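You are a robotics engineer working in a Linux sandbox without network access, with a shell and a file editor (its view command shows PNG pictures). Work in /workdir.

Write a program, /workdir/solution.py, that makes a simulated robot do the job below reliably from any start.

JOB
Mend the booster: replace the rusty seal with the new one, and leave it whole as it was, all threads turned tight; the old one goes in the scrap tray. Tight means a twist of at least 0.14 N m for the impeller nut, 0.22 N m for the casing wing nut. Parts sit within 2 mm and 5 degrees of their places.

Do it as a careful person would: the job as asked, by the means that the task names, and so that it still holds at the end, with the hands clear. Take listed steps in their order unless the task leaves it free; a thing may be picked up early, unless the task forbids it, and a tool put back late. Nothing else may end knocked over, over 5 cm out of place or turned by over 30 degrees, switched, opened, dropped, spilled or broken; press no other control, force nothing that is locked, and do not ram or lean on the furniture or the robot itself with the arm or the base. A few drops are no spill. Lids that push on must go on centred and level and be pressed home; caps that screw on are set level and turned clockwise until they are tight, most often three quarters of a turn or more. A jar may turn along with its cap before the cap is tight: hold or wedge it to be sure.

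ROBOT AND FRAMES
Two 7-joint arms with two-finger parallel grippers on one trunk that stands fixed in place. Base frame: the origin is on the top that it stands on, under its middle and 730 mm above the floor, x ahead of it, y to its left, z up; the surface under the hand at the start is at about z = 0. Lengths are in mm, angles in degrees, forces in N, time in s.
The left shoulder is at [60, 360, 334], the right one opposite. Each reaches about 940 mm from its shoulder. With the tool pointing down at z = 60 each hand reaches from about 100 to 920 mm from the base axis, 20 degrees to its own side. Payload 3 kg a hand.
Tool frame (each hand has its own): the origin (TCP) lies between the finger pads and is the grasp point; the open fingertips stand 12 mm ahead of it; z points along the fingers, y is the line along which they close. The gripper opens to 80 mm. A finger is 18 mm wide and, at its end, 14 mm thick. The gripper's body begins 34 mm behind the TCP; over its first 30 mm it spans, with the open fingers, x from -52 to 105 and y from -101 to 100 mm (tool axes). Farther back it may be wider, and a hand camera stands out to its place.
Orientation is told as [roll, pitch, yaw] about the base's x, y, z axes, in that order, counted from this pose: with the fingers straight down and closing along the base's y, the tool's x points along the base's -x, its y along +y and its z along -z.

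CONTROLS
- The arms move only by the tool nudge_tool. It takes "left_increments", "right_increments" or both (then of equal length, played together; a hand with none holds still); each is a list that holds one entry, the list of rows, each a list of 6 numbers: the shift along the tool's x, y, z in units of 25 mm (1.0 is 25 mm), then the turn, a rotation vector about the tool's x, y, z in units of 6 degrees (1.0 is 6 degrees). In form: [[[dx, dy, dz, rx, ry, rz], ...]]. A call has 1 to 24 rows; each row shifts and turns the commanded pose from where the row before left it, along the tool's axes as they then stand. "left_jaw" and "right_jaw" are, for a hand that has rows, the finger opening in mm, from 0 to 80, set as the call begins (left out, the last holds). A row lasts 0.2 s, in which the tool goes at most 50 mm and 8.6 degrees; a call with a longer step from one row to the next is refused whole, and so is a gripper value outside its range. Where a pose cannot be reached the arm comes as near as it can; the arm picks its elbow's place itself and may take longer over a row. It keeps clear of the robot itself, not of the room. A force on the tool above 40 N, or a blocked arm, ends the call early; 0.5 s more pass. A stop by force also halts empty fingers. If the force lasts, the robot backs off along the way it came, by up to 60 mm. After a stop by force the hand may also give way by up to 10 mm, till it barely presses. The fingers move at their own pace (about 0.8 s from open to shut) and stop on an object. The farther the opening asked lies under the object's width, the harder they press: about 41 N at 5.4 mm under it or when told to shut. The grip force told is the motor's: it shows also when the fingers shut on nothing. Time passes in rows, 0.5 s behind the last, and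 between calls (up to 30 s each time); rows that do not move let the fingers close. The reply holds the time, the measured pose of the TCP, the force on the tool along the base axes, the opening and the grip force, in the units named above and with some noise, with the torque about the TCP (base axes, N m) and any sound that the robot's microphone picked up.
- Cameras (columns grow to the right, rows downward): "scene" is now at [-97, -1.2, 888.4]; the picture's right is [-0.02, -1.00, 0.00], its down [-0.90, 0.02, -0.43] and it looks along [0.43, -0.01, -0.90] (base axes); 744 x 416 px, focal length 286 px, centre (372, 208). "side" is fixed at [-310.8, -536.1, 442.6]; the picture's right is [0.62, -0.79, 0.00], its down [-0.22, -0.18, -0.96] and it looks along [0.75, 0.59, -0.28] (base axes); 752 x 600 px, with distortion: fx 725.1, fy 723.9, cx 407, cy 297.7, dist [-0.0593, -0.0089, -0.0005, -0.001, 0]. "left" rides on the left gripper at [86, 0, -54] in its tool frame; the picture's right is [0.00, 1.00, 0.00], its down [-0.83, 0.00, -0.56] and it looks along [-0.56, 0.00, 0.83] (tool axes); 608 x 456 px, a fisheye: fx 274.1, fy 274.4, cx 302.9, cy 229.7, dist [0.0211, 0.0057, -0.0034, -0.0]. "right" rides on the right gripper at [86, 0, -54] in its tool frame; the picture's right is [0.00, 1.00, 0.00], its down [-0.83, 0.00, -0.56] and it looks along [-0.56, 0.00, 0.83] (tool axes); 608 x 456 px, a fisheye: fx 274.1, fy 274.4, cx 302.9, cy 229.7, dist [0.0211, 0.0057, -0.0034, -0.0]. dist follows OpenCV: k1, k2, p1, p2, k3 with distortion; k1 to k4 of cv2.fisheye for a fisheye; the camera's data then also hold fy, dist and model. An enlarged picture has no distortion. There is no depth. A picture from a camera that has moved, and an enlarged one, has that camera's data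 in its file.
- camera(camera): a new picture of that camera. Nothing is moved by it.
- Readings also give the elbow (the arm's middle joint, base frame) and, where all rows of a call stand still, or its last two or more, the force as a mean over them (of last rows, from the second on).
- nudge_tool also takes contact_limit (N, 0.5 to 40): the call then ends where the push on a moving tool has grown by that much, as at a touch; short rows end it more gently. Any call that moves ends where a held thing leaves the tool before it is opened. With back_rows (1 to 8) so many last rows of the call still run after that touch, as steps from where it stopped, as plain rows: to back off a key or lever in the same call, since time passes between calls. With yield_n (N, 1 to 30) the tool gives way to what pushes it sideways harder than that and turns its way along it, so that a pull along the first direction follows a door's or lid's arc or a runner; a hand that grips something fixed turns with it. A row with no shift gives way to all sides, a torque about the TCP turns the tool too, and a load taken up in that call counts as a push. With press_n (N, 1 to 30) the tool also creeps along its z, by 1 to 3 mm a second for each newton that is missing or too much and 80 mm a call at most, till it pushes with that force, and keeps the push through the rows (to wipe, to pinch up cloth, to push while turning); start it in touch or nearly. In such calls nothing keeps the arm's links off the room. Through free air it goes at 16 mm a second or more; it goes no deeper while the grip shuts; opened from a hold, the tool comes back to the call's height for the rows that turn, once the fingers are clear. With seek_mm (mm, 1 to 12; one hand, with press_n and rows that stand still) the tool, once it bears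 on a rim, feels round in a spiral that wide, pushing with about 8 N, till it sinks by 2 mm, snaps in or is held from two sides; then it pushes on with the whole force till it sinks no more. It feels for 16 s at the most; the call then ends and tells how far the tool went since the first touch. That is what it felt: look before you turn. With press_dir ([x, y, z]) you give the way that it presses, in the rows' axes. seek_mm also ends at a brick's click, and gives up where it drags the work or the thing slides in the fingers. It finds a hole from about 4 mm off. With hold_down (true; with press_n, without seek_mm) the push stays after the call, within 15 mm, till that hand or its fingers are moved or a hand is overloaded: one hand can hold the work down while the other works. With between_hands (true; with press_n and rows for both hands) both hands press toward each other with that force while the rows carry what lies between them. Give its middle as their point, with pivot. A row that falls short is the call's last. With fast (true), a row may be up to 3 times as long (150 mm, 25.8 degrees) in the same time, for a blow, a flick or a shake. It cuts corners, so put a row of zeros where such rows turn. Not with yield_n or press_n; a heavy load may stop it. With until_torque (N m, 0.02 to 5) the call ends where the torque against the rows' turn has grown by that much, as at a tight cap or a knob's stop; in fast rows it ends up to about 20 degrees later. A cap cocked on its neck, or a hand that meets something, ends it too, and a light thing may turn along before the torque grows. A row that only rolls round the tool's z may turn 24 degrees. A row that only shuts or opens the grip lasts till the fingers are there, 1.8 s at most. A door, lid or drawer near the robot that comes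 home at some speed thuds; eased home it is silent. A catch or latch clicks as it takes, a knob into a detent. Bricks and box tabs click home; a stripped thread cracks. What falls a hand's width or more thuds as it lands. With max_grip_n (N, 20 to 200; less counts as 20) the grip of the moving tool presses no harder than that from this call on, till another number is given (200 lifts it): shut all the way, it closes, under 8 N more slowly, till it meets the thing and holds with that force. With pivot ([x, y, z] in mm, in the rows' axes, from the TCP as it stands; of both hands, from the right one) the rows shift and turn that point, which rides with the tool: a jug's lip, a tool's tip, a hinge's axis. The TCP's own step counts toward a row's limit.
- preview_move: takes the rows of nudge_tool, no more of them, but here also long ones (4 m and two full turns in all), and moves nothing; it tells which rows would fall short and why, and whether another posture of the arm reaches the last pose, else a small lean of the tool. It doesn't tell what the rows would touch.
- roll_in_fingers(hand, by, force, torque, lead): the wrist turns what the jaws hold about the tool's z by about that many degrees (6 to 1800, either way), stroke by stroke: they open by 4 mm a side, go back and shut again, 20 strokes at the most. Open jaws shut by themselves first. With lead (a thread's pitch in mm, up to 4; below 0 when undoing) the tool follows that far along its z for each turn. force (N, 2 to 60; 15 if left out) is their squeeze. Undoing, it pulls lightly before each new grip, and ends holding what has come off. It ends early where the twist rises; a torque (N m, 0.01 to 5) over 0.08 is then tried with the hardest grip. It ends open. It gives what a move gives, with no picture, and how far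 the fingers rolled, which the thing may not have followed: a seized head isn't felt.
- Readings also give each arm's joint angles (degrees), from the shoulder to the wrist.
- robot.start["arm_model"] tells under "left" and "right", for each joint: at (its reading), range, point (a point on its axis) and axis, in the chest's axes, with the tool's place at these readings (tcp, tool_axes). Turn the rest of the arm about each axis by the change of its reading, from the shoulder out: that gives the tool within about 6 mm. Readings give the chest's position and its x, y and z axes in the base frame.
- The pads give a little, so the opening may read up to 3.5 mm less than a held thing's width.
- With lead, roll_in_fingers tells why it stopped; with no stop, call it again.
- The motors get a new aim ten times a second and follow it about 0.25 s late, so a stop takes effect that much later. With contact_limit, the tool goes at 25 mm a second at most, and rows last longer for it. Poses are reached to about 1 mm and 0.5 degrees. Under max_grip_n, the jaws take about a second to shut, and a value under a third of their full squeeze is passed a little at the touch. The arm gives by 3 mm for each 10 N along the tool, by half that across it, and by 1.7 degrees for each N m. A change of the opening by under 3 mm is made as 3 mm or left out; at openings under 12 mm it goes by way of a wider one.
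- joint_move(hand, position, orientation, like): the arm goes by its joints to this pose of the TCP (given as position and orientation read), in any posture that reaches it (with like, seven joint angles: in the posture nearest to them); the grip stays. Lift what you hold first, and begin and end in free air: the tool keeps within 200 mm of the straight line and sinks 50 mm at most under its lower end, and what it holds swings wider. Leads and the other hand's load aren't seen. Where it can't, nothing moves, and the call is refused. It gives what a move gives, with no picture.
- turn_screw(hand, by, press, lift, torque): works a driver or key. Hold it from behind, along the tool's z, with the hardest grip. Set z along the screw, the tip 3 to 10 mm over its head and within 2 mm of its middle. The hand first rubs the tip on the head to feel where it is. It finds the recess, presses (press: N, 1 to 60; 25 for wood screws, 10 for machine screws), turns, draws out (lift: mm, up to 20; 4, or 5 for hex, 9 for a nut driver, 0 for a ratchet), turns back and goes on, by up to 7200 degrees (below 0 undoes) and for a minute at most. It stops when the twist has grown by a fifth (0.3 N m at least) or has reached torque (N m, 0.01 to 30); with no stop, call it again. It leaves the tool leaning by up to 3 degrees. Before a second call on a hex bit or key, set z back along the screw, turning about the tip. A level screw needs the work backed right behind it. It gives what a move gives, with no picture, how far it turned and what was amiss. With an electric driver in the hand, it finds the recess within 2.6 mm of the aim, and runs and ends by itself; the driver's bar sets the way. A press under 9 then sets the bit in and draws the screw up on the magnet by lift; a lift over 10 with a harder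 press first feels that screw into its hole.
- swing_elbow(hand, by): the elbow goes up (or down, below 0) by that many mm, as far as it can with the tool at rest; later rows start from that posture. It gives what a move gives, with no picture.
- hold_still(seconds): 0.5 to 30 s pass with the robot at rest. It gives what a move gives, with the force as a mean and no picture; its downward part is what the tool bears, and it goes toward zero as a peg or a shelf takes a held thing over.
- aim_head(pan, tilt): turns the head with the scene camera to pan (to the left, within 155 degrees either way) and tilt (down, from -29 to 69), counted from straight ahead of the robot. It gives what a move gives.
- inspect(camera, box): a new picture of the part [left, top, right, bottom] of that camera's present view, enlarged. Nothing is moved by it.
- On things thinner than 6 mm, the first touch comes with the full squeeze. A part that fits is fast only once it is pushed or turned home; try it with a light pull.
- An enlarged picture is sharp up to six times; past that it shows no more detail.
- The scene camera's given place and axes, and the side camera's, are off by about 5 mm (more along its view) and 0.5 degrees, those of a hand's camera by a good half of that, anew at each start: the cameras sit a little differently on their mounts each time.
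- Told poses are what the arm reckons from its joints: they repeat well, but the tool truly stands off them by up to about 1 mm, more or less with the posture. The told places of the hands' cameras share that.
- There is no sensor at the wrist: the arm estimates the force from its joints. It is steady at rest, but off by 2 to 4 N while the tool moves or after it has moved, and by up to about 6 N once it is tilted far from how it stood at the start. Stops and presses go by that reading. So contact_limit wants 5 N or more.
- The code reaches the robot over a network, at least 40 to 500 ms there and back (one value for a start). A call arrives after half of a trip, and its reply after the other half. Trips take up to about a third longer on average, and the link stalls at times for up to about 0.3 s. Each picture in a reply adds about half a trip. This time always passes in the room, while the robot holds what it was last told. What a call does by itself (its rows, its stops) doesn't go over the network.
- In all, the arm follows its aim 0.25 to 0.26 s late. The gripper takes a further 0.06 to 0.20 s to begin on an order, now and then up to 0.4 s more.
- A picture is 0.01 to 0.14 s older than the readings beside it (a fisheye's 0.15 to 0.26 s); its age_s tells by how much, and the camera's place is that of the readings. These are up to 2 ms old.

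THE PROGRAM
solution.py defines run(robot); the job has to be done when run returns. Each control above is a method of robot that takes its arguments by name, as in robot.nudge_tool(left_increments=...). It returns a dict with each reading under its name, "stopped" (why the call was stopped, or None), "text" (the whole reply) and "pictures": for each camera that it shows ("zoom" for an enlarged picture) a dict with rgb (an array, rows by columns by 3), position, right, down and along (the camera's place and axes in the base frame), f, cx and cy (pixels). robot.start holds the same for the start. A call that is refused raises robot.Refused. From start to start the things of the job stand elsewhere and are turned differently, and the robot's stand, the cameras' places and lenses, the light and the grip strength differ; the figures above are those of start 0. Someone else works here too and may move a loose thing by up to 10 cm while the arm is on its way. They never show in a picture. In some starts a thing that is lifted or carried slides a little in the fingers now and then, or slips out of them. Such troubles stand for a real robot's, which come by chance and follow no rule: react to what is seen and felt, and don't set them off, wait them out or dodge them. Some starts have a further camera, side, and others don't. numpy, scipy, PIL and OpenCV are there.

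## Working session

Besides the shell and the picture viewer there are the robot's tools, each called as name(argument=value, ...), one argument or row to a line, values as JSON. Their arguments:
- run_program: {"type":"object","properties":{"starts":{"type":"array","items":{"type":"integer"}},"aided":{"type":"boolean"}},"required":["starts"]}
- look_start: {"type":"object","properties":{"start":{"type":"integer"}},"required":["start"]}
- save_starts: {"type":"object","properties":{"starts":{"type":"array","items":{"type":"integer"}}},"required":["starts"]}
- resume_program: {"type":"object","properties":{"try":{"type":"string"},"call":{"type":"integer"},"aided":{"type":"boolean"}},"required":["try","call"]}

Start 0 reads:
time_s: 0.0
left_position: [549.9, 335.9, 356.5]
left_orientation: [0.0, 0.0, 0.0]
left_ft_force: [-0.1, -0.3, -0.1]
left_moment: [0.02, -0.01, 0.0]
left_opening: 80.1
left_gripper_force: 0.0
left_joint angles: [1.0, -10.8, 1.7, 127.1, 0.4, 63.7, 2.5]
left_elbow: [82.0, 357.0, 659.9]
right_position: [621.2, -272.5, 328.3]
right_orientation: [0.0, 0.0, 0.0]
right_ft_force: [0.2, -0.2, 0.1]
right_moment: [0.01, 0.01, 0.02]
right_opening: 80.1
right_gripper_force: 0.0
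right_joint angles: [4.4, 3.7, 4.5, 114.6, -0.3, 61.7, 9.1]
right_elbow: [160.9, -346.1, 644.1]
chest position: [0.1, 0.0, 334.1]
chest axes: [[1.0, -0.0002, 0.0], [0.0002, 1.0, 0.0], [0.0, 0.0, 1.0]]
head pan, tilt: [-1.1, 64.4]
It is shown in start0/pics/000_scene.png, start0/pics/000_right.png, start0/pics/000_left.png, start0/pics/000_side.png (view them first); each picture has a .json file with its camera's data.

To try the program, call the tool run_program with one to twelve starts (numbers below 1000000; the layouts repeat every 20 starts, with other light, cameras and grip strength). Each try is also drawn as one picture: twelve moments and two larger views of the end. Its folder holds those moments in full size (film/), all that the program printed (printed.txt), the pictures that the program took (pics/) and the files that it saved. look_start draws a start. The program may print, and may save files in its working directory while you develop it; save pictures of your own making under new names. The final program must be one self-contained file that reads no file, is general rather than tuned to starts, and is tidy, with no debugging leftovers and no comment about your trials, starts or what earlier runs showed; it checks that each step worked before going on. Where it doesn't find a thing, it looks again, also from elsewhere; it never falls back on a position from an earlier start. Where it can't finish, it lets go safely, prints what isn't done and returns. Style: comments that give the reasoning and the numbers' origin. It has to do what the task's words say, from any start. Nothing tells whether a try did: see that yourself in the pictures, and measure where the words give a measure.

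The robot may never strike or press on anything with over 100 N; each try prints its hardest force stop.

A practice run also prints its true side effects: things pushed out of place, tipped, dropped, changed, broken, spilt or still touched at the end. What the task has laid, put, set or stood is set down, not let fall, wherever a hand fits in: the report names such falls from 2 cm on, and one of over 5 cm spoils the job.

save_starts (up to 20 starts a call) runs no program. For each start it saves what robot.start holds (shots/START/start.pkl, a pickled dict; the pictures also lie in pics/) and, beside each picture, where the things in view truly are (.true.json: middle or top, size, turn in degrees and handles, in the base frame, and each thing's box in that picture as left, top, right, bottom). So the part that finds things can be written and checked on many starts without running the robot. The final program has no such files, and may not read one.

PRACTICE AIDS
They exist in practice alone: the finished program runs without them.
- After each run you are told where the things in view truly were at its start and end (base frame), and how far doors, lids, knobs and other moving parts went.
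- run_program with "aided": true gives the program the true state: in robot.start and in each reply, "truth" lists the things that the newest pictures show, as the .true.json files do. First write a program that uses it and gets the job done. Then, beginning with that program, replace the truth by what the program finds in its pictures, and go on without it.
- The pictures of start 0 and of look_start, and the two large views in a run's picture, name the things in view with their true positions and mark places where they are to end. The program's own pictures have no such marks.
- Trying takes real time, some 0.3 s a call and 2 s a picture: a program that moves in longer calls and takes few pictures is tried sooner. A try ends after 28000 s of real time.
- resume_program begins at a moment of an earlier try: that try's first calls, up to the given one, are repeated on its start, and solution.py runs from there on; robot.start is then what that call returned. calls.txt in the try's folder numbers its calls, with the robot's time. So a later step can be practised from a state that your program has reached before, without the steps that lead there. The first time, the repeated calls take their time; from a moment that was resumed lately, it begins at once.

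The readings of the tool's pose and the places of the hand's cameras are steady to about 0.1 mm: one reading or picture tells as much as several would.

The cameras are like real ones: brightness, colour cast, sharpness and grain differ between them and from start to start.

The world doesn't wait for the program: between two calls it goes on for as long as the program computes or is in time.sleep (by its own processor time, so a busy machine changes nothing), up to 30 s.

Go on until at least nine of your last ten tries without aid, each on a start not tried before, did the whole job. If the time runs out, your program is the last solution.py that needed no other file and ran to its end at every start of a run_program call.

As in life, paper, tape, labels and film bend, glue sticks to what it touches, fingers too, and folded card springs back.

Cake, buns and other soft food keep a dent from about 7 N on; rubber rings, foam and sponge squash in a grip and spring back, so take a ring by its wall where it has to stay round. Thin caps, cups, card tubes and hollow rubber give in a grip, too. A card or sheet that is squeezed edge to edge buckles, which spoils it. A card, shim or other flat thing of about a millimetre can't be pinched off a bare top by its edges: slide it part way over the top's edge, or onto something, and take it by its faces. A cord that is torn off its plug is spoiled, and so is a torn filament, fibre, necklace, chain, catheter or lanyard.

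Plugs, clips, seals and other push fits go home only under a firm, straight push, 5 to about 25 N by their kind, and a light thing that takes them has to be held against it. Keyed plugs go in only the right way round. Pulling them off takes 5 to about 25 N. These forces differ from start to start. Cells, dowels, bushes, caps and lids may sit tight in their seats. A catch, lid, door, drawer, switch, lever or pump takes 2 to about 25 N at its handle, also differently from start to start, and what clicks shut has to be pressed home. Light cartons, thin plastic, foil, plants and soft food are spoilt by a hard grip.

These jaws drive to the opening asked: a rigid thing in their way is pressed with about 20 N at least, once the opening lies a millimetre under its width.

```bash
cd /workdir; ls -laR . | head -50; cat start0/pics/*.json; nproc; free -g
```

```text
.:
total 16
drwxr-xr-x  4 agent agent 4096 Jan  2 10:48 .
drwxr-xr-x 22 root  root  4096 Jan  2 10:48 ..
drwxr-xr-x  2 agent agent 4096 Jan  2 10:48 pics
drwxr-xr-x  3 agent agent 4096 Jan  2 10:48 start0

./pics:
total 8
drwxr-xr-x 2 agent agent 4096 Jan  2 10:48 .
drwxr-xr-x 4 agent agent 4096 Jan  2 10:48 ..

./start0:
total 12
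drwxr-xr-x 3 agent agent 4096 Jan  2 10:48 .
drwxr-xr-x 4 agent agent 4096 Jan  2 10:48 ..
drwxr-xr-x 2 agent agent 4096 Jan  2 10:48 pics

./start0/pics:
total 1780
drwxr-xr-x 2 agent agent   4096 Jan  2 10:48 .
drwxr-xr-x 3 agent agent   4096 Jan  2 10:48 ..
-rw-r--r-- 1 agent agent    265 Jan  1  1970 000_left.json
-rw-r--r-- 1 agent agent 347322 Jan  1  1970 000_left.png
-rw-r--r-- 1 agent agent    267 Jan  1  1970 000_right.json
-rw-r--r-- 1 agent agent 390561 Jan  1  1970 000_right.png
-rw-r--r-- 1 agent agent    194 Jan  1  1970 000_scene.json
-rw-r--r-- 1 agent agent 384260 Jan  1  1970 000_scene.png
-rw-r--r-- 1 agent agent    275 Jan  1  1970 000_side.json
-rw-r--r-- 1 agent agent 670098 Jan  1  1970 000_side.png
{"position": [463.3, 336.2, 410.9], "right": [0.001, 1.0, -0.0008], "down": [0.8271, -0.0003, 0.562], "along": [0.562, -0.0013, -0.8271], "f": 274.1, "cx": 302.9, "cy": 229.7, "fy": 274.4, "dist": [0.0211, 0.0057, -0.0034, -0.0], "model": "fisheye", "age_s": 0.239}{"position": [535.6, -272.5, 383.3], "right": [0.001, 1.0, -0.0006], "down": [0.8266, -0.0006, 0.5628], "along": [0.5628, -0.001, -0.8266], "f": 274.1, "cx": 302.9, "cy": 229.7, "fy": 274.4, "dist": [0.0211, 0.0057, -0.0034, -0.0], "model": "fisheye", "age_s": 0.199}{"position": [-97.0, -1.2, 888.4], "right": [-0.0193, -0.9998, 0.0], "down": [-0.9018, 0.0174, -0.4317], "along": [0.4317, -0.0083, -0.902], "f": 285.8, "cx": 372.0, "cy": 208.0, "age_s": 0.072}{"position": [-310.8, -536.1, 442.6], "right": [0.619, -0.7854, 0.0], "down": [-0.2227, -0.1755, -0.959], "along": [0.7532, 0.5936, -0.2835], "f": 725.1, "cx": 407.0, "cy": 297.7, "fy": 723.9, "dist": [-0.0593, -0.0089, -0.0005, -0.001, 0], "model": "radial", "age_s": 0.079}2
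               total        used        free      shared  buff/cache   available
Mem:               3           0           3           0           0           3
Swap:              0           0           0
```

View /workdir/start0/pics/000_scene.png

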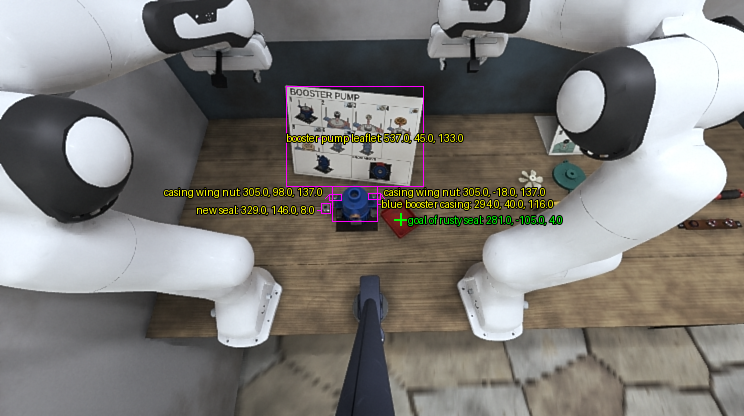

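View /workdir/start0/pics/000_right.png

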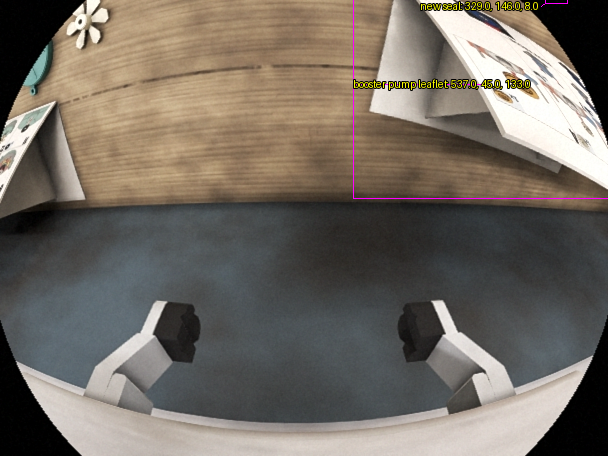

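View /workdir/start0/pics/000_left.png

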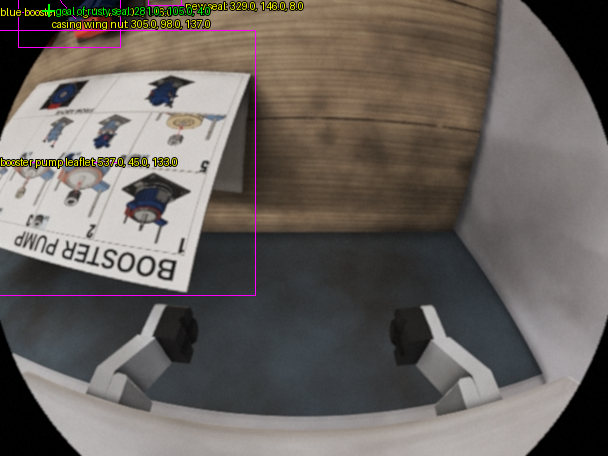

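View /workdir/start0/pics/000_side.png

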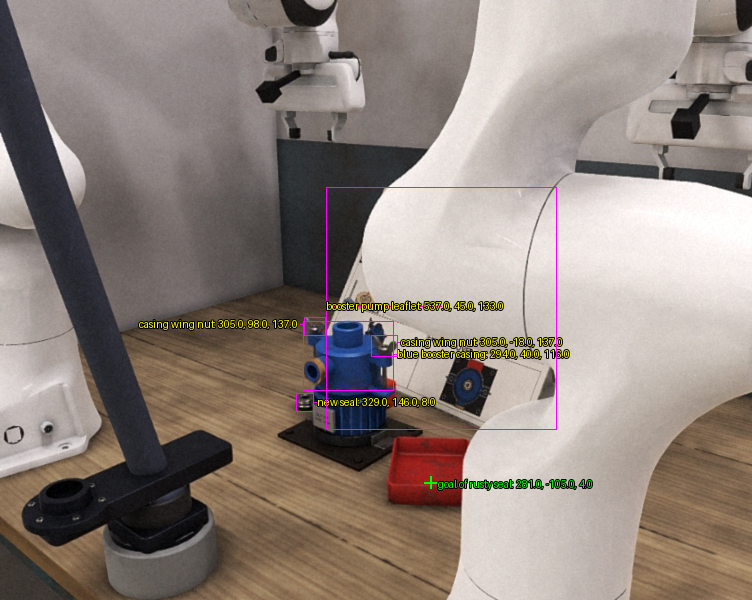

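save_starts(
  starts=[0,1,2,3,4,5,6,7,8,9,10,11,12,13,14,15,16,17,18,19],
)

```text
shots/0: start.pkl, pics/000_scene.true.json, pics/000_right.true.json, pics/000_left.true.json, pics/000_side.true.json
shots/1: start.pkl, pics/000_scene.true.json, pics/000_right.true.json, pics/000_left.true.json, pics/000_side.true.json
shots/2: start.pkl, pics/000_scene.true.json, pics/000_right.true.json, pics/000_left.true.json, pics/000_side.true.json
shots/3: start.pkl, pics/000_scene.true.json, pics/000_right.true.json, pics/000_left.true.json, pics/000_side.true.json
shots/4: start.pkl, pics/000_scene.true.json, pics/000_right.true.json, pics/000_left.true.json, pics/000_side.true.json
shots/5: start.pkl, pics/000_scene.true.json, pics/000_right.true.json, pics/000_left.true.json, pics/000_side.true.json
shots/6: start.pkl, pics/000_scene.true.json, pics/000_right.true.json, pics/000_left.true.json, pics/000_side.true.json
shots/7: start.pkl, pics/000_scene.true.json, pics/000_right.true.json, pics/000_left.true.json, pics/000_side.true.json
shots/8: start.pkl, pics/000_scene.true.json, pics/000_right.true.json, pics/000_left.true.json, pics/000_side.true.json
shots/9: start.pkl, pics/000_scene.true.json, pics/000_right.true.json, pics/000_left.true.json, pics/000_side.true.json
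shots/10: start.pkl, pics/000_scene.true.json, pics/000_right.true.json, pics/000_left.true.json, pics/000_side.true.json
shots/11: start.pkl, pics/000_scene.true.json, pics/000_right.true.json, pics/000_left.true.json, pics/000_side.true.json
shots/12: start.pkl, pics/000_scene.true.json, pics/000_right.true.json, pics/000_left.true.json, pics/000_side.true.json
shots/13: start.pkl, pics/000_scene.true.json, pics/000_right.true.json, pics/000_left.true.json, pics/000_side.true.json
shots/14: start.pkl, pics/000_scene.true.json, pics/000_right.true.json, pics/000_left.true.json, pics/000_side.true.json
shots/15: start.pkl, pics/000_scene.true.json, pics/000_right.true.json, pics/000_left.true.json, pics/000_side.true.json
shots/16: start.pkl, pics/000_scene.true.json, pics/000_right.true.json, pics/000_left.true.json, pics/000_side.true.json
shots/17: start.pkl, pics/000_scene.true.json, pics/000_right.true.json, pics/000_left.true.json, pics/000_side.true.json
shots/18: start.pkl, pics/000_scene.true.json, pics/000_right.true.json, pics/000_left.true.json, pics/000_side.true.json
shots/19: start.pkl, pics/000_scene.true.json, pics/000_right.true.json, pics/000_left.true.json, pics/000_side.true.json
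```

```bash
cd /workdir; ls -R shots | head -40; cat shots/0/pics/*.true.json
```

```text
shots:
0
1
10
11
12
13
14
15
16
17
18
19
2
3
4
5
6
7
8
9

shots/0:
pics
start.pkl

shots/0/pics:
000_left.json
000_left.png
000_left.true.json
000_right.json
000_right.png
000_right.true.json
000_scene.json
000_scene.png
000_scene.true.json
000_side.json
000_side.png
000_side.true.json

{"time_s": 0.0, "things": [{"name": "new seal", "centre": [329.0, 146.0, 8.0], "size": [28.0, 28.0, 16.0], "yaw": -34.0, "tilt": 0, "foot_top_z": [0.0, 16.0], "box": [148, -24, 181, 5]}, {"name": "blue booster casing", "centre": [294.0, 40.0, 116.0], "size": [135.0, 103.0, 68.0], "yaw": -90.0, "tilt": 0, "foot_top_z": [82.0, 150.0], "box": [18, -55, 120, 47]}, {"name": "casing wing nut", "centre": [305.0, 98.0, 137.0], "size": [37.0, 16.0, 20.0], "yaw": -90.0, "tilt": 0, "foot_top_z": [127.0, 146.0], "box": [52, -46, 98, -9]}, {"name": "casing wing nut", "centre": [305.0, -18.0, 137.0], "size": [37.0, 16.0, 20.0], "yaw": -90.0, "tilt": 0, "foot_top_z": [127.0, 146.0]}, {"name": "scrap tray", "top": [281.0, -105.0, 4.0], "size": [100.0, 80.0], "yaw": 35.0}, {"name": "booster pump leaflet", "centre": [537.0, 45.0, 133.0], "size": [420.0, 193.0, 265.0], "yaw": -99.0, "tilt": 0, "foot_top_z": [0.0, 265.0], "box": [-16, 30, 255, 295]}]}{"time_s": 0.0, "things": [{"name": "new seal", "centre": [329.0, 146.0, 8.0], "size": [28.0, 28.0, 16.0], "yaw": -34.0, "tilt": 0, "foot_top_z": [0.0, 16.0], "box": [545, -24, 567, 3]}, {"name": "blue booster casing", "centre": [294.0, 40.0, 116.0], "size": [135.0, 103.0, 68.0], "yaw": -90.0, "tilt": 0, "foot_top_z": [82.0, 150.0]}, {"name": "casing wing nut", "centre": [305.0, 98.0, 137.0], "size": [37.0, 16.0, 20.0], "yaw": -90.0, "tilt": 0, "foot_top_z": [127.0, 146.0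]}, {"name": "casing wing nut", "centre": [305.0, -18.0, 137.0], "size": [37.0, 16.0, 20.0], "yaw": -90.0, "tilt": 0, "foot_top_z": [127.0, 146.0]}, {"name": "scrap tray", "top": [281.0, -105.0, 4.0], "size": [100.0, 80.0], "yaw": 35.0}, {"name": "booster pump leaflet", "centre": [537.0, 45.0, 133.0], "size": [420.0, 193.0, 265.0], "yaw": -99.0, "tilt": 0, "foot_top_z": [0.0, 265.0], "box": [353, -29, 622, 198]}]}{"time_s": 0.0, "things": [{"name": "new seal", "centre": [329.0, 146.0, 8.0], "size": [28.0, 28.0, 16.0], "yaw": -34.0, "tilt": 0, "foot_top_z": [0.0, 16.0], "box": [321, 203, 330, 213]}, {"name": "blue booster casing", "centre": [294.0, 40.0, 116.0], "size": [135.0, 103.0, 68.0], "yaw": -90.0, "tilt": 0, "foot_top_z": [82.0, 150.0], "box": [332, 186, 377, 221]}, {"name": "casing wing nut", "centre": [305.0, 98.0, 137.0], "size": [37.0, 16.0, 20.0], "yaw": -90.0, "tilt": 0, "foot_top_z": [127.0, 146.0], "box": [329, 194, 341, 200]}, {"name": "casing wing nut", "centre": [305.0, -18.0, 137.0], "size": [37.0, 16.0, 20.0], "yaw": -90.0, "tilt": 0, "foot_top_z": [127.0, 146.0], "box": [368, 193, 380, 199]}, {"name": "scrap tray", "top": [281.0, -105.0, 4.0], "size": [100.0, 80.0], "yaw": 35.0}, {"name": "booster pump leaflet", "centre": [537.0, 45.0, 133.0], "size": [420.0, 193.0, 265.0], "yaw": -99.0, "tilt": 0, "foot_top_z": [0.0, 265.0], "box": [286, 86, 423, 186]}]}{"time_s": 0.0, "things": [{"name": "new seal", "centre": [329.0, 146.0, 8.0], "size": [28.0, 28.0, 16.0], "yaw": -34.0, "tilt": 0, "foot_top_z": [0.0, 16.0], "box": [296, 393, 313, 411]}, {"name": "blue booster casing", "centre": [294.0, 40.0, 116.0], "size": [135.0, 103.0, 68.0], "yaw": -90.0, "tilt": 0, "foot_top_z": [82.0, 150.0], "box": [303, 321, 393, 390]}, {"name": "casing wing nut", "centre":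 [305.0, 98.0, 137.0], "size": [37.0, 16.0, 20.0], "yaw": -90.0, "tilt": 0, "foot_top_z": [127.0, 146.0], "box": [304, 317, 325, 335]}, {"name": "casing wing nut", "centre": [305.0, -18.0, 137.0], "size": [37.0, 16.0, 20.0], "yaw": -90.0, "tilt": 0, "foot_top_z": [127.0, 146.0], "box": [371, 335, 397, 356]}, {"name": "scrap tray", "top": [281.0, -105.0, 4.0], "size": [100.0, 80.0], "yaw": 35.0}, {"name": "booster pump leaflet", "centre": [537.0, 45.0, 133.0], "size": [420.0, 193.0, 265.0], "yaw": -99.0, "tilt": 0, "foot_top_z": [0.0, 265.0], "box": [326, 187, 556, 429]}]}
```

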